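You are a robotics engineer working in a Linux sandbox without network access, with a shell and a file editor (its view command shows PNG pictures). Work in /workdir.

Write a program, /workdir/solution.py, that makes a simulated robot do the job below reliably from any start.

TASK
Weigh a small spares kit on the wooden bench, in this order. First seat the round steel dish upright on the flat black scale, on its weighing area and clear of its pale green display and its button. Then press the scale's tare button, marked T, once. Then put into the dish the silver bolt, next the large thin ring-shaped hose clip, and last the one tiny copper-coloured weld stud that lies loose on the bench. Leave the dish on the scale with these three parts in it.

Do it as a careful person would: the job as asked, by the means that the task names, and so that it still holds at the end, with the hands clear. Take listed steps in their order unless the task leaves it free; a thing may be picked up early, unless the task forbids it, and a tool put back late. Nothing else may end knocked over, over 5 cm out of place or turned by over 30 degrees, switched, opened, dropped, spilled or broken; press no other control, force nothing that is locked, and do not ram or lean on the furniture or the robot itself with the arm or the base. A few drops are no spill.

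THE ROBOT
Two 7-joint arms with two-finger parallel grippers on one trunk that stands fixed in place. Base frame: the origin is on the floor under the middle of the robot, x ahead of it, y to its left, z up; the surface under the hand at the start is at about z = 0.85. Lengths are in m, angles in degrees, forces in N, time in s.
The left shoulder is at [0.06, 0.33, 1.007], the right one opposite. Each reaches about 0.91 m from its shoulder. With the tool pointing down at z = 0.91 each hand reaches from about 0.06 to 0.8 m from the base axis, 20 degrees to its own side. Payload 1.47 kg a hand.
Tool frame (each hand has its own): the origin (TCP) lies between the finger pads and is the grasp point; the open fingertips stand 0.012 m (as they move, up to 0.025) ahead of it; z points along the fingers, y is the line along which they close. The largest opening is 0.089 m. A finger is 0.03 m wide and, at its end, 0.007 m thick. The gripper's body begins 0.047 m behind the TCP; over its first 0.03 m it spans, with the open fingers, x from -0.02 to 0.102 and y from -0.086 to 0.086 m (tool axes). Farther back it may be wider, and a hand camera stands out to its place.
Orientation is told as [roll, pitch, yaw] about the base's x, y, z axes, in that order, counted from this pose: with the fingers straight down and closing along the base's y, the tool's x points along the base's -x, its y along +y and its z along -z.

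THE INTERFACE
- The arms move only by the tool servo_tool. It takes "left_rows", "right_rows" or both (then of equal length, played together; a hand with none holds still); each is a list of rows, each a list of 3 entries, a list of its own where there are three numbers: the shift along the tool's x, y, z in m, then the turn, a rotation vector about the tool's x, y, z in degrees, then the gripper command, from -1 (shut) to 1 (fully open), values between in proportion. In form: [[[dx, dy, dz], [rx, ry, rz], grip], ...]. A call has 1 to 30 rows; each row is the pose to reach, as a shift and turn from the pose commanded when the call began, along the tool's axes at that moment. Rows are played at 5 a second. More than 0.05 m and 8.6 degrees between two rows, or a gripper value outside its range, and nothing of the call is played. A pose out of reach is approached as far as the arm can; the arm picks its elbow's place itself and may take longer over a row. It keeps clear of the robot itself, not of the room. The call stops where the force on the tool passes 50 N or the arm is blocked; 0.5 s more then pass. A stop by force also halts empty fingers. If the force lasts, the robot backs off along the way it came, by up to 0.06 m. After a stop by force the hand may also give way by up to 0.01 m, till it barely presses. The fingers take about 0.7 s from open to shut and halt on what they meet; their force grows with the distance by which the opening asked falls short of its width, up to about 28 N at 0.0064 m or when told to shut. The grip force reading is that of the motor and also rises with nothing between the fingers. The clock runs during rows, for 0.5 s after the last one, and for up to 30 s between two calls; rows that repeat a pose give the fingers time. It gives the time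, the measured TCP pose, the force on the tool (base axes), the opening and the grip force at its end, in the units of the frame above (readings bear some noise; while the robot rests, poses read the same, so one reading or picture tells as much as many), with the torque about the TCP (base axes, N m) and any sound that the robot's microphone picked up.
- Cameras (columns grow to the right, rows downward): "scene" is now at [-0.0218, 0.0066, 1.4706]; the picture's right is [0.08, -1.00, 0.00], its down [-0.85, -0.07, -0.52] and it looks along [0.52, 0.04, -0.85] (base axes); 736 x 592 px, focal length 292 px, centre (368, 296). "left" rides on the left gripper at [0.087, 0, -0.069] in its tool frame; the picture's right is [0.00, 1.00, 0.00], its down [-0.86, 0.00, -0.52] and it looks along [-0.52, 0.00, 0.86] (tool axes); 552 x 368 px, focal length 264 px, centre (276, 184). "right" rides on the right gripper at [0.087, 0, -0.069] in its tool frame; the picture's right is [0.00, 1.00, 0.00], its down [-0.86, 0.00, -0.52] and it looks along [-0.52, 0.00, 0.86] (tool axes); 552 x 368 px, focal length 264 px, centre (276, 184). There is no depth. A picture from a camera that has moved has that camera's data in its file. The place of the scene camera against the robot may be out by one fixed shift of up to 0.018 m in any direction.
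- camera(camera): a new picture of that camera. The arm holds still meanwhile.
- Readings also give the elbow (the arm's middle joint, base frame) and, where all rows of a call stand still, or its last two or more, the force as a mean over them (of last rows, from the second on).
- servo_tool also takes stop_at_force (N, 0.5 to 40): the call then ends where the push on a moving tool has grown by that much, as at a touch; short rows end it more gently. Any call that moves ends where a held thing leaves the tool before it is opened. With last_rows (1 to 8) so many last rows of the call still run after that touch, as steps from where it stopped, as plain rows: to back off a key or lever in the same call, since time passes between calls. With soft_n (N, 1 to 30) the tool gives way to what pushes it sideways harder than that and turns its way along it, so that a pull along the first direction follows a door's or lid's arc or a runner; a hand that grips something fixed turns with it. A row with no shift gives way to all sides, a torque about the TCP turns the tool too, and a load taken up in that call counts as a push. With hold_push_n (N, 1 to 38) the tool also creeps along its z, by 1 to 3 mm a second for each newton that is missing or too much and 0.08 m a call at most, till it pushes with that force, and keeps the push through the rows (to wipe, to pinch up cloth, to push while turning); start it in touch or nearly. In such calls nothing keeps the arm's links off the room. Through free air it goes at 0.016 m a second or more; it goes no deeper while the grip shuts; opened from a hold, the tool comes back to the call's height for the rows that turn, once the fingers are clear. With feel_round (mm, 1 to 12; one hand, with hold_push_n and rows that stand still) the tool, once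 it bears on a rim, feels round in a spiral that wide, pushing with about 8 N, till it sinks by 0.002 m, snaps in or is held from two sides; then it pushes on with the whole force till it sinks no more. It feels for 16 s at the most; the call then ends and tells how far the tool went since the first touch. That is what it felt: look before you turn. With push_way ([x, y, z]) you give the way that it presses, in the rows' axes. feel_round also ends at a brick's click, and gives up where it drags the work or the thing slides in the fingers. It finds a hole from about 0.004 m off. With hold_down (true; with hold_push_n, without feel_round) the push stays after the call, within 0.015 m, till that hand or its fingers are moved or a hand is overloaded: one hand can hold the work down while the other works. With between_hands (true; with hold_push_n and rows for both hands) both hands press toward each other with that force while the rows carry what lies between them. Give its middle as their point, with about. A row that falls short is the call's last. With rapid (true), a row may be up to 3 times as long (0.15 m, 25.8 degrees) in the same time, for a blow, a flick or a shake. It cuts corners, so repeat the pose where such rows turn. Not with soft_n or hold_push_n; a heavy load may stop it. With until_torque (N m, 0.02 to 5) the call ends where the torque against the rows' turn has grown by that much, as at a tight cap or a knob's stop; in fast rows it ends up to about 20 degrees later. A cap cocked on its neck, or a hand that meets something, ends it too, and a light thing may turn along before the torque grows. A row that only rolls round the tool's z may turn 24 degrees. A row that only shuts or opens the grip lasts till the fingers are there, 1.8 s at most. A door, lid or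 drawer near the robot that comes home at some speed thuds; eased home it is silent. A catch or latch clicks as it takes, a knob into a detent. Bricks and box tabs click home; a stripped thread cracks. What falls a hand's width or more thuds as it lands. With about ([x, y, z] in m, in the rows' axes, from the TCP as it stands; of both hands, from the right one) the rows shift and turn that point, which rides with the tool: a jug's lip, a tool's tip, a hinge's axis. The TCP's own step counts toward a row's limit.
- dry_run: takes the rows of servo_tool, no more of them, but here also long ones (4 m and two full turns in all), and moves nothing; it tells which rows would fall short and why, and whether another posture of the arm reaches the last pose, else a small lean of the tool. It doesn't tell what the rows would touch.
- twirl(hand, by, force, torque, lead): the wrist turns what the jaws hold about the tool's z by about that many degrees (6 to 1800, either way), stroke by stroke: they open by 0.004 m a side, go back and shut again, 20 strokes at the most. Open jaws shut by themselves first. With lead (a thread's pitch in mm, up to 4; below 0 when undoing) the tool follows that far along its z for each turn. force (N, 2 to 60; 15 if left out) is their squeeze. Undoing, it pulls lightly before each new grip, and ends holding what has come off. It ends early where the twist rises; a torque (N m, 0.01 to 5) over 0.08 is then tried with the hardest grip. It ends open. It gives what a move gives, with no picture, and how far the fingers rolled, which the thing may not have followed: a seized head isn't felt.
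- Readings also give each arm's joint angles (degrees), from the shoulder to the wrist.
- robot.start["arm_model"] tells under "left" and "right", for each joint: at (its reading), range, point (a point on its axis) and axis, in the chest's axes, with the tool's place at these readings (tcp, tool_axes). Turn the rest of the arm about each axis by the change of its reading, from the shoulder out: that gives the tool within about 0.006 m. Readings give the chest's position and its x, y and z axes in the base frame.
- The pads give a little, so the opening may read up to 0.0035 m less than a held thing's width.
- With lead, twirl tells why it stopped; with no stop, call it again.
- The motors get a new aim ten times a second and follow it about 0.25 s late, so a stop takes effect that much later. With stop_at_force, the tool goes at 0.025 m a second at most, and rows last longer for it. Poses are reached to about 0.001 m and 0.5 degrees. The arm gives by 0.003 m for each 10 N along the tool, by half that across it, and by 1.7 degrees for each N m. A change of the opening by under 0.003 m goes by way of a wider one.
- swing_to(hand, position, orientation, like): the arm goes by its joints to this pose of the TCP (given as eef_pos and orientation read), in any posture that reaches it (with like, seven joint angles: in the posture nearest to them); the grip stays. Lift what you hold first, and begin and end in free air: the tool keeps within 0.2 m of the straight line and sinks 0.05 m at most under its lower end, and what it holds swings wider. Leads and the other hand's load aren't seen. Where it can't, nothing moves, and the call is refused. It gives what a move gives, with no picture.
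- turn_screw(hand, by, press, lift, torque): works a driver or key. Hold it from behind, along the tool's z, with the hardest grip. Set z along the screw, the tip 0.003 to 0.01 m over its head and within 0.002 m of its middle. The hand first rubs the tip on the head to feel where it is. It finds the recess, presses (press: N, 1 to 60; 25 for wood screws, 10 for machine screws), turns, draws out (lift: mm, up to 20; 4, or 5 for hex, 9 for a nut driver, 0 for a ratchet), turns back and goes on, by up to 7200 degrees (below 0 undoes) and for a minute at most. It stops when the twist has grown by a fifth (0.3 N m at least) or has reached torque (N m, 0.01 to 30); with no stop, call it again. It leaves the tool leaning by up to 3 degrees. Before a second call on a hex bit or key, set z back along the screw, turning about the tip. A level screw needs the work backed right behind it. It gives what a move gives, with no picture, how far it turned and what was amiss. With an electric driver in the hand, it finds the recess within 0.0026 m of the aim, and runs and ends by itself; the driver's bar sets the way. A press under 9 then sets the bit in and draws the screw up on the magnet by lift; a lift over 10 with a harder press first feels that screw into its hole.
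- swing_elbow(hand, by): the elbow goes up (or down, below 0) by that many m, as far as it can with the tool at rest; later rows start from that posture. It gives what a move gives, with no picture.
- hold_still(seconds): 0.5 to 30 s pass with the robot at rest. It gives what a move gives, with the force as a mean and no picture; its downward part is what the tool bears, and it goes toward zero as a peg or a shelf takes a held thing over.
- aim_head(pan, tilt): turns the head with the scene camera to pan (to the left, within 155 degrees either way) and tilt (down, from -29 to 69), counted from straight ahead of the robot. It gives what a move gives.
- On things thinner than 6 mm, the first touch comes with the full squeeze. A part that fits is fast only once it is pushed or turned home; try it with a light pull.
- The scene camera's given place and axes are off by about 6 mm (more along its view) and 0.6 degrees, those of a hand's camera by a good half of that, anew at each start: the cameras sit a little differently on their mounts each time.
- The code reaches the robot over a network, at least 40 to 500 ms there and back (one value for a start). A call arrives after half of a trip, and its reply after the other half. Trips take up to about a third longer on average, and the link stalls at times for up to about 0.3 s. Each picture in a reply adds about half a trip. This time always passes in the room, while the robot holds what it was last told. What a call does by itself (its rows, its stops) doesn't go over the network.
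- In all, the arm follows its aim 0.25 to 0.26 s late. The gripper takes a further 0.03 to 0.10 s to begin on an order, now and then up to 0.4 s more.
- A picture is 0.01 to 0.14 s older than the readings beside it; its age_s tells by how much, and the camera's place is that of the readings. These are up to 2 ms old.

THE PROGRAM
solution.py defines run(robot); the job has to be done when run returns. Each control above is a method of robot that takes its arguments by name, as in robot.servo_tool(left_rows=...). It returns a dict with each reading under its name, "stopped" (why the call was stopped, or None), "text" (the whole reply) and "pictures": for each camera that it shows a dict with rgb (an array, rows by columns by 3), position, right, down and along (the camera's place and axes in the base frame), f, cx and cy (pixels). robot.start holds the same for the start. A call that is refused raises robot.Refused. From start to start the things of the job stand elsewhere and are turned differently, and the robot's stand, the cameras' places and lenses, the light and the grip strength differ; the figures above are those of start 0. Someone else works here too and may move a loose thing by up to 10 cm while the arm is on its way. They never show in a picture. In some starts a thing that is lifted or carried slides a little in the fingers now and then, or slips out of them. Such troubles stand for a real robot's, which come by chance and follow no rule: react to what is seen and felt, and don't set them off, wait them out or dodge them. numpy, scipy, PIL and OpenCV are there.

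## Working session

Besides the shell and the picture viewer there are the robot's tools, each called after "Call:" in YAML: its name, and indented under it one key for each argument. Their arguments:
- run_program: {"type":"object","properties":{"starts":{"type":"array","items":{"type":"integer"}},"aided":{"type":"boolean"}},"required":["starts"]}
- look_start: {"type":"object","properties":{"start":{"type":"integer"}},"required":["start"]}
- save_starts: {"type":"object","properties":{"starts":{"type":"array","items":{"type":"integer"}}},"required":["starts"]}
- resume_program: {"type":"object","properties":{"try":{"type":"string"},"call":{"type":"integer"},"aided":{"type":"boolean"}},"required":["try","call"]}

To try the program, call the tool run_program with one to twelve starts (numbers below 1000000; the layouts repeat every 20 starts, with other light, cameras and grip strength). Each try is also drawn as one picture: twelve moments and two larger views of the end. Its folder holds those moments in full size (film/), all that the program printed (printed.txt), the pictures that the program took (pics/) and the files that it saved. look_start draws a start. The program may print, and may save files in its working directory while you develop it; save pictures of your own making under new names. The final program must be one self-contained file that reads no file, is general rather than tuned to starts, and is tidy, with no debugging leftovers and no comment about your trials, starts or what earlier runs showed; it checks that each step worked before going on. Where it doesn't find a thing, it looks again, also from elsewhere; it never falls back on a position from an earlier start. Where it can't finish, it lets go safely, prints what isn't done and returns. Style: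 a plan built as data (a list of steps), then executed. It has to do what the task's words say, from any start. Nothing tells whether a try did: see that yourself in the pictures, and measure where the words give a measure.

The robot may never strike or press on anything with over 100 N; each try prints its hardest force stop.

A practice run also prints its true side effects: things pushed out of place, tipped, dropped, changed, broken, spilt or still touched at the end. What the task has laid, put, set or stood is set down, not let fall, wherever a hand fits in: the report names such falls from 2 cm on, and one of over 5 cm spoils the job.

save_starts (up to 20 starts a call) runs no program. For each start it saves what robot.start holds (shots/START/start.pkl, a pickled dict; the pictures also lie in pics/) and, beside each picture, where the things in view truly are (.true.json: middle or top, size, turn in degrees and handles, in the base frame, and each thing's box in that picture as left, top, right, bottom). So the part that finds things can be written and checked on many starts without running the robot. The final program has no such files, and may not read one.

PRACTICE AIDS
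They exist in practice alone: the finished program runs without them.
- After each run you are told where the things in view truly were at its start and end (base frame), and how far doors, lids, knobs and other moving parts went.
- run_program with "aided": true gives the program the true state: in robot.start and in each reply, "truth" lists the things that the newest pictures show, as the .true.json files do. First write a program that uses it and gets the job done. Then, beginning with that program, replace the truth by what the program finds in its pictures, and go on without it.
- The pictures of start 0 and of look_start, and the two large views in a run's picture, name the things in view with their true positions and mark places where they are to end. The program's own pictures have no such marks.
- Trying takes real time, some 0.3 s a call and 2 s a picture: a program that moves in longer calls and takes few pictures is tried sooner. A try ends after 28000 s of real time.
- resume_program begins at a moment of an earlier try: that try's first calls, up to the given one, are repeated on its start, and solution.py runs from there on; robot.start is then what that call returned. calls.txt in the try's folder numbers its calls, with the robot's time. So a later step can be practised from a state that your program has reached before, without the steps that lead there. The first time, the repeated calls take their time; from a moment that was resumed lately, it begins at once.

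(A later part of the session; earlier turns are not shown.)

Call:
run_program:
  starts: [0,2,4,6,8,10,11,12,15,16,18,19]
  aided: true

```text
start 0: the program ran to its end; ended at 330 s after 165 calls; force stops 0; side effects: loose bolt was dropped, not set down; loose clip was dropped, not set down; bolt was let fall 6 cm into its place; hose clip was let fall 6 cm into its place; picture: runs/018_start0/film.png
truly, at the start (base frame, m): steel parts dish middle [0.507, 0.18, 0.871], turned -90.0 degrees; parts scale pan top [0.545, -0.04, 0.868], turned -90.0 degrees; parts scale tare button middle [0.441, -0.095, 0.869], slid to -0.0 (shut 0.0, open 0.002); bolt middle [0.356, 0.231, 0.859], turned 45.0 degrees; parts dish top [0.507, 0.18, 0.864], turned -90.0 degrees; hose clip middle [0.358, -0.177, 0.856], turned 170.0 degrees; weld stud middle [0.425, -0.189, 0.853], turned -128.0 degrees; cross screwdriver middle [0.597, -0.24, 0.865], turned 2.0 degrees; parts scale middle [0.527, -0.04, 0.859], turned -90.0 degrees; spanner middle [0.597, -0.19, 0.854], turned 0.0 degrees; sample jug middle [0.557, 0.36, 0.922], turned -70.0 degrees; nut middle [0.667, 0.13, 0.854], turned -80.0 degrees; spare feed rail middle [0.727, -0.42, 0.861], turned -90.0 degrees; washer middle [0.697, 0.18, 0.851], turned -90.0 degrees
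truly, at the end (base frame, m): steel parts dish middle [0.547, -0.041, 0.889], turned -88.0 degrees; parts scale pan top [0.545, -0.04, 0.868], turned -90.0 degrees; parts scale tare button middle [0.441, -0.095, 0.869], slid to -0.0 (shut 0.0, open 0.002); bolt middle [0.506, 0.063, 0.868], turned 97.0 degrees; parts dish top [0.547, -0.041, 0.882], turned -88.0 degrees; hose clip middle [0.536, -0.138, 0.866], turned -180.0 degrees; sample jug middle [0.557, 0.36, 0.922], turned -70.0 degrees; marker pen middle [0.585, -0.54, 0.859], turned -87.0 degrees; cross screwdriver middle [0.597, -0.24, 0.865], turned 2.0 degrees; spare feed rail middle [0.727, -0.42, 0.861], turned -90.0 degrees; spanner middle [0.597, -0.19, 0.854], turned 0.0 degrees
truly, parts that move: parts scale tare button slides from 0 (shut) to 2 (open) mm: -0 at the start, -0 to -0 on the way, -0 at the end; degreaser spray trigger turns from 0 (shut) to 20 (open) degrees: -0 at the start, -0 to -0 on the way, -0 at the end
 the dish on the scale:the dish is not where it was seen |  the dish on the scale:it slipped out of the fingers | the bolt into the dish:it slipped out of the fingers | the bolt into the dish:the bolt is not where it was seen | ose clip into the dish:it slipped out of the fingers | eld stud into the dish:it slipped out of the fingers ['leave the dish on the scale; the scale reads 40 g'] 40

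start 2: the program ran to its end; ended at 433 s after 196 calls; force stops 0; side effects: stud was dropped, not set down; weld stud was let fall 6 cm into its place; picture: runs/018_start2/film.png
truly, at the start (base frame, m): steel parts dish middle [0.68, 0.243, 0.871], turned -90.0 degrees; parts scale pan top [0.718, 0.023, 0.868], turned -90.0 degrees; parts scale tare button middle [0.614, -0.032, 0.869], slid to -0.0 (shut 0.0, open 0.002); bolt middle [0.426, 0.32, 0.859], turned 117.0 degrees; parts dish top [0.68, 0.243, 0.864], turned -90.0 degrees; hose clip middle [0.412, 0.145, 0.856], turned -49.0 degrees; sample jug middle [0.73, 0.423, 0.922], turned -70.0 degrees; parts scale middle [0.7, 0.023, 0.859], turned -90.0 degrees
truly, at the end (base frame, m): steel parts dish middle [0.719, 0.024, 0.889], turned -76.0 degrees; parts scale pan top [0.718, 0.023, 0.868], turned -90.0 degrees; parts scale tare button middle [0.614, -0.032, 0.869], slid to -0.0 (shut 0.0, open 0.002); bolt middle [0.69, 0.025, 0.89], turned 93.0 degrees; parts dish top [0.719, 0.024, 0.882], turned -76.0 degrees; hose clip middle [0.729, 0.03, 0.888], turned -70.0 degrees; weld stud middle [0.693, -0.046, 0.871], turned 110.0 degrees; marker pen middle [0.635, -0.54, 0.859], turned -87.0 degrees; sample jug middle [0.73, 0.423, 0.922], turned -70.0 degrees
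truly, parts that move: parts scale tare button slides from 0 (shut) to 2 (open) mm: -0 at the start, -0 to -0 on the way, -0 at the end
 the dish on the scale:it slipped out of the fingers |  the dish on the scale:the dish is not where it was seen | the bolt into the dish:it slipped out of the fingers | ose clip into the dish:it slipped out of the fingers | eld stud into the dish:it slipped out of the fingers ['leave the dish on the scale; the scale reads 62 g'] 47

start 4: the program ran to its end; ended at 413 s after 186 calls; force stops 0; side effects: none; picture: runs/018_start4/film.png
truly, at the start (base frame, m): steel parts dish middle [0.579, 0.13, 0.871], turned -90.0 degrees; parts scale pan top [0.617, -0.09, 0.868], turned -90.0 degrees; parts scale tare button middle [0.513, -0.145, 0.869], slid to -0.0 (shut 0.0, open 0.002); bolt middle [0.452, 0.18, 0.859], turned 11.0 degrees; parts dish top [0.579, 0.13, 0.864], turned -90.0 degrees; hose clip middle [0.348, 0.004, 0.856], turned 57.0 degrees; weld stud middle [0.464, -0.057, 0.853], turned 62.0 degrees; sample jug middle [0.629, 0.31, 0.922], turned -70.0 degrees; parts scale middle [0.599, -0.09, 0.859], turned -90.0 degrees; nut middle [0.739, 0.08, 0.854], turned -80.0 degrees; washer middle [0.769, 0.13, 0.851], turned -90.0 degrees; cross screwdriver middle [0.669, -0.29, 0.865], turned 2.0 degrees; spanner middle [0.669, -0.24, 0.854], turned 0.0 degrees
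truly, at the end (base frame, m): steel parts dish middle [0.619, -0.09, 0.889], turned -88.0 degrees; parts scale pan top [0.617, -0.09, 0.868], turned -90.0 degrees; parts scale tare button middle [0.513, -0.145, 0.869], slid to -0.0 (shut 0.0, open 0.002); bolt middle [0.595, -0.096, 0.889], turned 85.0 degrees; parts dish top [0.619, -0.09, 0.882], turned -88.0 degrees; hose clip middle [0.644, -0.083, 0.886], turned -111.0 degrees; sample jug middle [0.629, 0.31, 0.922], turned -70.0 degrees; marker pen middle [0.585, -0.59, 0.859], turned -87.0 degrees; cross screwdriver middle [0.669, -0.29, 0.865], turned 2.0 degrees; spanner middle [0.669, -0.24, 0.854], turned 0.0 degrees
truly, parts that move: parts scale tare button slides from 0 (shut) to 2 (open) mm: -0 at the start, -0 to -0 on the way, -0 at the end
 the dish on the scale:it slipped out of the fingers | the bolt into the dish:it slipped out of the fingers | ose clip into the dish:it slipped out of the fingers | eld stud into the dish:it slipped out of the fingers ['leave the dish on the scale; the scale reads 62 g'] 38

start 6: the program ran to its end; ended at 1535 s after 674 calls; force stops 0; side effects: loose bolt was dropped, not set down; bolt was let fall 6 cm into its place; picture: runs/018_start6/film.png
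truly, at the start (base frame, m): steel parts dish middle [0.539, 0.24, 0.871], turned -11.0 degrees; parts scale pan top [0.718, -0.092, 0.868], turned -90.0 degrees; parts scale tare button middle [0.614, -0.147, 0.869], slid to -0.0 (shut 0.0, open 0.002); bolt middle [0.494, -0.085, 0.859], turned -21.0 degrees; parts dish top [0.539, 0.24, 0.864], turned -11.0 degrees; hose clip middle [0.584, 0.045, 0.856], turned 85.0 degrees; weld stud middle [0.579, -0.336, 0.853], turned 15.0 degrees; parts scale middle [0.7, -0.092, 0.859], turned -90.0 degrees; cross screwdriver middle [0.77, -0.292, 0.865], turned 2.0 degrees; spanner middle [0.77, -0.242, 0.854], turned 0.0 degrees
truly, at the end (base frame, m): steel parts dish middle [0.717, -0.093, 0.889], turned -7.0 degrees; parts scale pan top [0.718, -0.092, 0.868], turned -90.0 degrees; bolt middle [0.705, -0.215, 0.86], turned -104.0 degrees; parts dish top [0.717, -0.093, 0.882], turned -7.0 degrees; hose clip middle [0.584, 0.045, 0.856], turned 85.0 degrees; weld stud middle [0.579, -0.336, 0.853], turned 15.0 degrees; marker pen middle [0.635, -0.64, 0.859], turned -87.0 degrees; sample jug middle [0.728, 0.306, 0.922], turned -69.0 degrees
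truly, parts that move: parts scale tare button slides from 0 (shut) to 2 (open) mm: -0 at the start, -0 to -0 on the way, -0 at the end; degreaser spray trigger turns from 0 (shut) to 20 (open) degrees: -0 at the start, -0 to -0 on the way, -0 at the end
 the dish on the scale:it slipped out of the fingers | the bolt into the dish:it slipped out of the fingers | the bolt into the dish:the bolt is not where it was seen | the bolt into the dish:the bolt is not where it was seen | the bolt into the dish:the bolt is nowhere to be seen | the bolt into the dish:the bolt is not where it was seen | the bolt into the dish:the hand met something on its way down | the bolt into the dish:the hand met something on its way down | the bolt into the dish:the bolt is nowhere to be seen | the bolt into the dish:the bolt is not where it was seen | the bolt into the dish:the bolt is not where it was seen | the bolt into the dish:the fingers did not close on the bolt | the bolt into the dish:the bolt is not where it was seen | id not do it. Not done:put the bolt into the dish; put the hose clip into ['press the tare button; the scale reads 0 g'] 202

start 8: the program ran to its end; ended at 1666 s after 616 calls; force stops 0; side effects: loose clip was dropped, not set down; hose clip was let fall 5 cm into its place; picture: runs/018_start8/film.png
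truly, at the start (base frame, m): steel parts dish middle [0.587, 0.13, 0.871], turned -90.0 degrees; parts scale pan top [0.625, -0.09, 0.868], turned -90.0 degrees; parts scale tare button middle [0.521, -0.145, 0.869], slid to -0.0 (shut 0.0, open 0.002); bolt middle [0.463, 0.191, 0.859], turned 112.0 degrees; parts dish top [0.587, 0.13, 0.864], turned -90.0 degrees; hose clip middle [0.386, 0.119, 0.856], turned 35.0 degrees; weld stud middle [0.462, 0.054, 0.853], turned -126.0 degrees; sample jug middle [0.637, 0.31, 0.922], turned -70.0 degrees; parts scale middle [0.607, -0.09, 0.859], turned -90.0 degrees; nut middle [0.747, 0.08, 0.854], turned -80.0 degrees
truly, at the end (base frame, m): steel parts dish middle [0.627, -0.091, 0.889], turned -94.0 degrees; parts scale pan top [0.625, -0.09, 0.868], turned -90.0 degrees; parts scale tare button middle [0.521, -0.145, 0.869], slid to -0.0 (shut 0.0, open 0.002); bolt middle [0.602, -0.089, 0.888], turned -93.0 degrees; parts dish top [0.627, -0.091, 0.882], turned -94.0 degrees; hose clip middle [0.594, 0.036, 0.869], turned 44.0 degrees; sample jug middle [0.637, 0.31, 0.922], turned -70.0 degrees; marker pen middle [0.585, -0.59, 0.859], turned -87.0 degrees; cross screwdriver middle [0.677, -0.29, 0.865], turned 2.0 degrees; spanner middle [0.677, -0.24, 0.854], turned 0.0 degrees
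truly, parts that move: parts scale tare button slides from 0 (shut) to 2 (open) mm: -0 at the start, -0 to -0 on the way, -0 at the end; degreaser spray trigger turns from 0 (shut) to 20 (open) degrees: -0 at the start, -0 to -0 on the way, -0 at the end
 the dish on the scale:it slipped out of the fingers | the bolt into the dish:the bolt is not where it was seen | the bolt into the dish:it slipped out of the fingers | ose clip into the dish:it slipped out of the fingers | ose clip into the dish:the hose clip is not where it was seen | ose clip into the dish:the hose clip is nowhere to be seen | ose clip into the dish:the hose clip is nowhere to be seen | ose clip into the dish:the hose clip is not where it was seen | ose clip into the dish:the hose clip is nowhere to be seen | ose clip into the dish:the hose clip is nowhere to be seen | ose clip into the dish:the hose clip is not where it was seen | ose clip into the dish:the hose clip is not where it was seen | ose clip into the dish:the hose clip is nowhere to be seen | ose clip into the dish:the hose clip is not where it was seen | ose clip into the dish:the hose clip is not where it was seen | id not do it. Not done:put the hose clip into the dish; put the weld stud ['put the bolt into the dish; the scale reads 42 g'] 155

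start 10: the program ran to its end; ended at 540 s after 206 calls; force stops 0; side effects: loose bolt was dropped, not set down; bolt was let fall 6 cm into its place; weld stud was let fall 4 cm into its place; picture: runs/018_start10/film.png
truly, at the start (base frame, m): steel parts dish middle [0.567, 0.094, 0.871], turned -96.0 degrees; parts scale pan top [0.547, -0.09, 0.868], turned -90.0 degrees; parts scale tare button middle [0.443, -0.145, 0.869], slid to -0.0 (shut 0.0, open 0.002); bolt middle [0.426, 0.234, 0.859], turned -1.0 degrees; parts dish top [0.567, 0.094, 0.864], turned -96.0 degrees; hose clip middle [0.33, -0.174, 0.856], turned -169.0 degrees; weld stud middle [0.384, 0.027, 0.853], turned -99.0 degrees; sample jug middle [0.559, 0.31, 0.922], turned -70.0 degrees; parts scale middle [0.529, -0.09, 0.859], turned -90.0 degrees; washer middle [0.699, 0.13, 0.851], turned -90.0 degrees; cross screwdriver middle [0.599, -0.29, 0.865], turned 2.0 degrees; spanner middle [0.599, -0.24, 0.854], turned 0.0 degrees
truly, at the end (base frame, m): steel parts dish middle [0.548, -0.089, 0.889], turned -96.0 degrees; parts scale pan top [0.547, -0.09, 0.868], turned -90.0 degrees; parts scale tare button middle [0.443, -0.145, 0.869], slid to -0.0 (shut 0.0, open 0.002); bolt middle [0.511, 0.011, 0.869], turned -116.0 degrees; parts dish top [0.548, -0.089, 0.882], turned -96.0 degrees; hose clip middle [0.561, -0.076, 0.886], turned 47.0 degrees; weld stud middle [0.514, -0.014, 0.871], turned -46.0 degrees; sample jug middle [0.559, 0.31, 0.922], turned -70.0 degrees; marker pen middle [0.585, -0.59, 0.859], turned -87.0 degrees; cross screwdriver middle [0.599, -0.29, 0.865], turned 2.0 degrees; spanner middle [0.604, -0.239, 0.854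], turned -1.0 degrees; spare feed rail middle [0.729, -0.47, 0.861], turned -90.0 degrees; parts scale middle [0.529, -0.09, 0.859], turned -90.0 degrees
truly, parts that move: parts scale tare button slides from 0 (shut) to 2 (open) mm: -0 at the start, -0 to -0 on the way, -0 at the end
 the dish on the scale:it slipped out of the fingers | the bolt into the dish:it slipped out of the fingers | ose clip into the dish:it slipped out of the fingers | ose clip into the dish:a finger came down on something | eld stud into the dish:it slipped out of the fingers ['leave the dish on the scale; the scale reads 38 g'] 56

start 11: the program ran to its end; ended at 1460 s after 726 calls; force stops 0; side effects: stud was dropped, not set down; weld stud was let fall 7 cm into its place; picture: runs/018_start11/film.png
truly, at the start (base frame, m): steel parts dish middle [0.56, 0.193, 0.871], turned 9.0 degrees; parts scale pan top [0.618, -0.001, 0.868], turned -90.0 degrees; parts scale tare button middle [0.514, -0.056, 0.869], slid to -0.0 (shut 0.0, open 0.002); bolt middle [0.31, 0.329, 0.859], turned -89.0 degrees; parts dish top [0.56, 0.193, 0.864], turned 9.0 degrees; hose clip middle [0.336, -0.037, 0.856], turned 5.0 degrees; weld stud middle [0.442, -0.142, 0.853], turned -169.0 degrees; parts scale middle [0.6, -0.001, 0.859], turned -90.0 degrees; cross screwdriver middle [0.67, -0.201, 0.865], turned 2.0 degrees; spanner middle [0.67, -0.151, 0.854], turned 0.0 degrees; sample jug middle [0.63, 0.399, 0.922], turned -70.0 degrees
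truly, at the end (base frame, m): steel parts dish middle [0.62, 0.0, 0.889], turned 14.0 degrees; parts scale pan top [0.618, -0.002, 0.868], turned -90.0 degrees; parts scale tare button middle [0.514, -0.056, 0.869], slid to -0.0 (shut 0.0, open 0.002); bolt middle [0.587, 0.047, 0.904], turned -107.0 degrees; parts dish top [0.62, 0.0, 0.882], turned 14.0 degrees; hose clip middle [0.63, 0.008, 0.888], turned 53.0 degrees; sample jug middle [0.63, 0.399, 0.922], turned -70.0 degrees; marker pen middle [0.535, -0.59, 0.859], turned -87.0 degrees; cross screwdriver middle [0.67, -0.201, 0.865], turned 2.0 degrees
truly, parts that move: parts scale tare button slides from 0 (shut) to 2 (open) mm: -0 at the start, -0 to -0 on the way, -0 at the end
 the dish on the scale:the dish is not where it was seen |  the dish on the scale:it slipped out of the fingers | the bolt into the dish:it slipped out of the fingers | the bolt into the dish:the bolt is nowhere to be seen | the bolt into the dish:the bolt is nowhere to be seen | ose clip into the dish:it slipped out of the fingers | eld stud into the dish:it slipped out of the fingers | eld stud into the dish:the weld stud is nowhere to be seen | eld stud into the dish:the fingers did not close on the weld stud | eld stud into the dish:the weld stud is nowhere to be seen | eld stud into the dish:the weld stud is nowhere to be seen | eld stud into the dish:the weld stud is not where it was seen | eld stud into the dish:the fingers did not close on the weld stud | eld stud into the dish:the weld stud is not where it was seen | eld stud into the dish:the weld stud is nowhere to be seen | eld stud into the dish:the weld stud is not where it was seen | eld stud into the dish:the weld stud is nowhere to be seen | eld stud into the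 dish:the weld stud is nowhere to be seen | id not do it. Not done:put the weld stud into the dish; leave the dish on ['put the hose clip into the dish; the scale reads 60 g'] 220

start 12: the program ran to its end; ended at 376 s after 181 calls; force stops 0; side effects: hose clip was let fall 3 cm into its place; picture: runs/018_start12/film.png
truly, at the start (base frame, m): steel parts dish middle [0.635, 0.197, 0.871], turned -89.0 degrees; parts scale pan top [0.668, 0.018, 0.868], turned -90.0 degrees; parts scale tare button middle [0.564, -0.037, 0.869], slid to -0.0 (shut 0.0, open 0.002); bolt middle [0.33, 0.181, 0.859], turned -107.0 degrees; parts dish top [0.635, 0.197, 0.864], turned -89.0 degrees; hose clip middle [0.39, -0.043, 0.856], turned 112.0 degrees; weld stud middle [0.394, 0.124, 0.853], turned -142.0 degrees; parts scale middle [0.65, 0.018, 0.859], turned -90.0 degrees; cross screwdriver middle [0.72, -0.182, 0.865], turned 2.0 degrees; spanner middle [0.72, -0.132, 0.854], turned 0.0 degrees
truly, at the end (base frame, m): steel parts dish middle [0.668, 0.013, 0.889], turned -83.0 degrees; parts scale pan top [0.668, 0.018, 0.868], turned -90.0 degrees; parts scale tare button middle [0.564, -0.037, 0.869], slid to -0.0 (shut 0.0, open 0.002); bolt middle [0.642, 0.013, 0.889], turned 87.0 degrees; parts dish top [0.668, 0.013, 0.882], turned -83.0 degrees; hose clip middle [0.646, -0.004, 0.891], turned -110.0 degrees; weld stud middle [0.691, -0.038, 0.885], turned 26.0 degrees; marker pen middle [0.585, -0.54, 0.859], turned -87.0 degrees; sample jug middle [0.68, 0.418, 0.922], turned -70.0 degrees
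truly, parts that move: parts scale tare button slides from 0 (shut) to 2 (open) mm: -0 at the start, -0 to -0 on the way, -0 at the end
 the dish on the scale:it slipped out of the fingers | the bolt into the dish:it slipped out of the fingers | ose clip into the dish:it slipped out of the fingers | eld stud into the dish:it slipped out of the fingers | eld stud into the dish:the dish's floor is not where it was seen ['leave the dish on the scale; the scale reads 62 g'] 39

start 15: the program ran to its end; ended at 560 s after 236 calls; force stops 0; side effects: loose bolt was dropped, not set down; bolt was let fall 7 cm into its place; hose clip was let fall 5 cm into its place; picture: runs/018_start15/film.png
truly, at the start (base frame, m): steel parts dish middle [0.632, 0.057, 0.871], turned -166.0 degrees; parts scale pan top [0.668, -0.137, 0.868], turned -90.0 degrees; parts scale tare button middle [0.564, -0.192, 0.869], slid to -0.0 (shut 0.0, open 0.002); bolt middle [0.329, 0.168, 0.859], turned 166.0 degrees; parts dish top [0.632, 0.057, 0.864], turned -166.0 degrees; hose clip middle [0.352, -0.147, 0.856], turned 151.0 degrees; weld stud middle [0.388, -0.359, 0.853], turned -44.0 degrees; parts scale middle [0.65, -0.137, 0.859], turned -90.0 degrees; sample jug middle [0.68, 0.263, 0.922], turned -70.0 degrees; cross screwdriver middle [0.72, -0.337, 0.865], turned 2.0 degrees; spanner middle [0.72, -0.287, 0.854], turned 0.0 degrees
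truly, at the end (base frame, m): steel parts dish middle [0.667, -0.137, 0.889], turned -164.0 degrees; parts scale pan top [0.668, -0.137, 0.868], turned -90.0 degrees; parts scale tare button middle [0.564, -0.192, 0.869], slid to -0.0 (shut 0.0, open 0.002); bolt middle [0.596, -0.037, 0.865], turned 76.0 degrees; parts dish top [0.667, -0.137, 0.882], turned -164.0 degrees; hose clip middle [0.575, -0.236, 0.863], turned -112.0 degrees; weld stud middle [0.669, -0.167, 0.885], turned -62.0 degrees; marker pen middle [0.585, -0.59, 0.859], turned -87.0 degrees; sample jug middle [0.68, 0.263, 0.922], turned -70.0 degrees; cross screwdriver middle [0.72, -0.337, 0.865], turned 2.0 degrees; spanner middle [0.716, -0.288, 0.854], turned 2.0 degrees
truly, parts that move: parts scale tare button slides from 0 (shut) to 2 (open) mm: -0 at the start, -0 to -0 on the way, -0 at the end; degreaser spray trigger turns from 0 (shut) to 20 (open) degrees: -0 at the start, -0 to -0 on the way, -0 at the end
 the dish on the scale:it slipped out of the fingers |  the dish on the scale:the dish is not where it was seen |  the dish on the scale:the dish is not where it was seen | the bolt into the dish:it slipped out of the fingers | ose clip into the dish:it slipped out of the fingers | ose clip into the dish:it slipped out of the fingers | ose clip into the dish:it slipped out of the fingers | eld stud into the dish:it slipped out of the fingers ['leave the dish on the scale; the scale reads 32 g'] 63

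start 16: the program ran to its end; ended at 292 s after 136 calls; force stops 0; side effects: loose bolt was dropped, not set down; loose clip was dropped, not set down; stud was dropped, not set down; bolt was let fall 6 cm into its place; hose clip was let fall 6 cm into its place; weld stud was let fall 5 cm into its place; picture: runs/018_start16/film.png
truly, at the start (base frame, m): steel parts dish middle [0.6, 0.13, 0.871], turned -90.0 degrees; parts scale pan top [0.638, -0.09, 0.868], turned -90.0 degrees; parts scale tare button middle [0.534, -0.145, 0.869], slid to -0.0 (shut 0.0, open 0.002); bolt middle [0.432, 0.071, 0.859], turned -91.0 degrees; parts dish top [0.6, 0.13, 0.864], turned -90.0 degrees; hose clip middle [0.367, 0.04, 0.856], turned -53.0 degrees; weld stud middle [0.323, -0.341, 0.853], turned -101.0 degrees; parts scale middle [0.62, -0.09, 0.859], turned -90.0 degrees; sample jug middle [0.65, 0.31, 0.922], turned -70.0 degrees; cross screwdriver middle [0.69, -0.29, 0.865], turned 2.0 degrees; spanner middle [0.69, -0.24, 0.854], turned 0.0 degrees
truly, at the end (base frame, m): steel parts dish middle [0.634, -0.091, 0.889], turned -93.0 degrees; parts scale pan top [0.638, -0.09, 0.868], turned -90.0 degrees; bolt middle [0.566, -0.016, 0.871], turned -121.0 degrees; parts dish top [0.634, -0.091, 0.882], turned -93.0 degrees; hose clip middle [0.654, 0.007, 0.867], turned 143.0 degrees; sample jug middle [0.65, 0.31, 0.922], turned -70.0 degrees; marker pen middle [0.585, -0.59, 0.859], turned -87.0 degrees; cross screwdriver middle [0.69, -0.29, 0.865], turned 2.0 degrees; spanner middle [0.69, -0.24, 0.854], turned 0.0 degrees
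truly, parts that move: parts scale tare button slides from 0 (shut) to 2 (open) mm: -0 at the start, -0 to -0 on the way, -0 at the end
 the dish on the scale:it slipped out of the fingers | the bolt into the dish:it slipped out of the fingers | ose clip into the dish:it slipped out of the fingers | eld stud into the dish:it slipped out of the fingers ['leave the dish on the scale; the scale reads 51 g'] 31

start 18: the program ran to its end; ended at 303 s after 147 calls; force stops 0; side effects: hose clip was let fall 4 cm into its place; weld stud was let fall 4 cm into its place; picture: runs/018_start18/film.png
truly, at the start (base frame, m): steel parts dish middle [0.369, 0.171, 0.871], turned -107.0 degrees; parts scale pan top [0.602, -0.09, 0.868], turned -90.0 degrees; parts scale tare button middle [0.498, -0.145, 0.869], slid to -0.0 (shut 0.0, open 0.002); bolt middle [0.387, 0.027, 0.859], turned 169.0 degrees; parts dish top [0.369, 0.171, 0.864], turned -107.0 degrees; hose clip middle [0.43, -0.076, 0.856], turned -1.0 degrees; weld stud middle [0.447, -0.158, 0.853], turned -136.0 degrees; parts scale middle [0.584, -0.09, 0.859], turned -90.0 degrees; sample jug middle [0.614, 0.31, 0.922], turned -70.0 degrees; cross screwdriver middle [0.654, -0.29, 0.865], turned 2.0 degrees; spanner middle [0.654, -0.24, 0.854], turned 0.0 degrees; nut middle [0.724, 0.08, 0.854], turned -80.0 degrees; washer middle [0.754, 0.13, 0.851], turned -90.0 degrees
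truly, at the end (base frame, m): steel parts dish middle [0.602, -0.09, 0.889], turned -107.0 degrees; parts scale pan top [0.602, -0.09, 0.868], turned -90.0 degrees; parts scale tare button middle [0.498, -0.145, 0.869], slid to -0.0 (shut 0.0, open 0.002); bolt middle [0.576, -0.092, 0.888], turned 87.0 degrees; parts dish top [0.602, -0.09, 0.882], turned -107.0 degrees; hose clip middle [0.621, -0.113, 0.886], turned -152.0 degrees; weld stud middle [0.566, -0.173, 0.871], turned -74.0 degrees; sample jug middle [0.614, 0.31, 0.922], turned -70.0 degrees; marker pen middle [0.585, -0.59, 0.859], turned -87.0 degrees; cross screwdriver middle [0.654, -0.29, 0.865], turned 2.0 degrees; spanner middle [0.654, -0.24, 0.854], turned 0.0 degrees; spare feed rail middle [0.784, -0.47, 0.861], turned -90.0 degrees
truly, parts that move: parts scale tare button slides from 0 (shut) to 2 (open) mm: -0 at the start, -0 to -0 on the way, -0 at the end
 the dish on the scale:it slipped out of the fingers | the bolt into the dish:it slipped out of the fingers | ose clip into the dish:it slipped out of the fingers | eld stud into the dish:it slipped out of the fingers | eld stud into the dish:the weld stud is not where it was seen ['leave the dish on the scale; the scale reads 62 g'] 35

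start 19: the program ran to its end; ended at 1278 s after 525 calls; force stops 0; side effects: stud was dropped, not set down; weld stud was let fall 6 cm into its place; picture: runs/018_start19/film.png
truly, at the start (base frame, m): steel parts dish middle [0.61, 0.155, 0.871], turned -79.0 degrees; parts scale pan top [0.601, -0.04, 0.868], turned -90.0 degrees; parts scale tare button middle [0.497, -0.095, 0.869], slid to -0.0 (shut 0.0, open 0.002); bolt middle [0.405, 0.137, 0.859], turned 113.0 degrees; parts dish top [0.61, 0.155, 0.864], turned -79.0 degrees; hose clip middle [0.363, -0.127, 0.856], turned 102.0 degrees; weld stud middle [0.348, -0.178, 0.853], turned 43.0 degrees; parts scale middle [0.583, -0.04, 0.859], turned -90.0 degrees; cross screwdriver middle [0.653, -0.24, 0.865], turned 2.0 degrees; spanner middle [0.653, -0.19, 0.854], turned 0.0 degrees; sample jug middle [0.613, 0.36, 0.922], turned -70.0 degrees
truly, at the end (base frame, m): steel parts dish middle [0.601, -0.036, 0.889], turned -73.0 degrees; parts scale pan top [0.601, -0.04, 0.868], turned -90.0 degrees; parts scale tare button middle [0.497, -0.095, 0.869], slid to -0.0 (shut 0.0, open 0.002); bolt middle [0.574, -0.035, 0.891], turned 89.0 degrees; parts dish top [0.601, -0.036, 0.882], turned -73.0 degrees; hose clip middle [0.614, -0.029, 0.888], turned -111.0 degrees; weld stud middle [0.568, -0.136, 0.853], turned 63.0 degrees; sample jug middle [0.612, 0.362, 0.922], turned -68.0 degrees; marker pen middle [0.585, -0.54, 0.859], turned -87.0 degrees; cross screwdriver middle [0.653, -0.24, 0.865], turned 2.0 degrees; spanner middle [0.653, -0.19, 0.854], turned 0.0 degrees; spare feed rail middle [0.783, -0.42, 0.861], turned -90.0 degrees
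truly, parts that move: parts scale tare button slides from 0 (shut) to 2 (open) mm: -0 at the start, -0 to -0 on the way, -0 at the end
 the dish on the scale:the dish is not where it was seen |  the dish on the scale:it slipped out of the fingers | press the tare button:the arm fell short of a pose | the bolt into the dish:it slipped out of the fingers | ose clip into the dish:it slipped out of the fingers | eld stud into the dish:it slipped out of the fingers | eld stud into the dish:the weld stud is nowhere to be seen | eld stud into the dish:the fingers did not close on the weld stud | eld stud into the dish:the hand met something on its way down | eld stud into the dish:the weld stud is not where it was seen | eld stud into the dish:the weld stud is not where it was seen | eld stud into the dish:the weld stud is not where it was seen | eld stud into the dish:the fingers did not close on the weld stud | eld stud into the dish:a finger came down on something | eld stud into the dish:the hand met something on its way down | eld stud into the dish:a finger came down on something | eld stud into the dish:a finger came down on something | id not do it. Not done:put the weld stud into the dish; leave the dish on ['put the hose clip into the dish; the scale reads 60 g'] 151
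```

```bash
cd /workdir && ls && ls runs | tail -30 && wc -l dev/*.py && cat build.sh buildf.sh lg.sh
```

```text
build.sh
buildf.sh
dev
last.py
lg.sh
mont.py
pics
runs
shots
show.py
solution.py
start0
summ.py
015_start65
015_start67
015_start69
015_start76
015_start93
016_start23
017_start123
017_start143
017_start146
017_start23
017_start32
017_start33
017_start34
017_start35
017_start42
017_start47
017_start63
017_start76
018_start0
018_start10
018_start11
018_start12
018_start15
018_start16
018_start18
018_start19
018_start2
018_start4
018_start6
018_start8
   203 dev/a1.py
    16 dev/crop.py
    17 dev/e1.py
    26 dev/e2.py
    29 dev/e3.py
    25 dev/evalf.py
    33 dev/evalg.py
    48 dev/evalv.py
    24 dev/fault.py
   994 dev/final.py
    45 dev/lib0.py
    80 dev/p1_head.py
   316 dev/p2_vision.py
   186 dev/p3_motion.py
   412 dev/p4_job.py
    61 dev/spy.py
    19 dev/vis0.py
  2534 total
#!/bin/bash
cd /workdir; cat dev/p1_head.py dev/p2_vision.py dev/p3_motion.py dev/p4_job.py > dev/final.py
if [ "$1" = final ]; then cp dev/final.py solution.py; else cat dev/final.py dev/spy.py > solution.py; fi
python3 -c "import solution" && wc -l solution.py
#!/bin/bash
cd /workdir; ./build.sh >/dev/null; echo "SEED=$1; FAULTS=$2" >> solution.py; cat dev/fault.py >> solution.py; python3 -c "import solution" && echo ok
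#!/bin/bash
# lg.sh run from to : compact log between call numbers
awk -v a=$2 -v b=$3 '{ if ($1 ~ /^[0-9]+$/) n=$1; if (n>=a && n<=b) print }' /workdir/runs/$1/out.txt | sed 's/<_spy_insp//; s/stopped in row/STOP/; s/the push on the tool has changed by as much as was asked/touch/; s/; the commanded pose is now the measured one//' | cut -c1-${4:-230}
```

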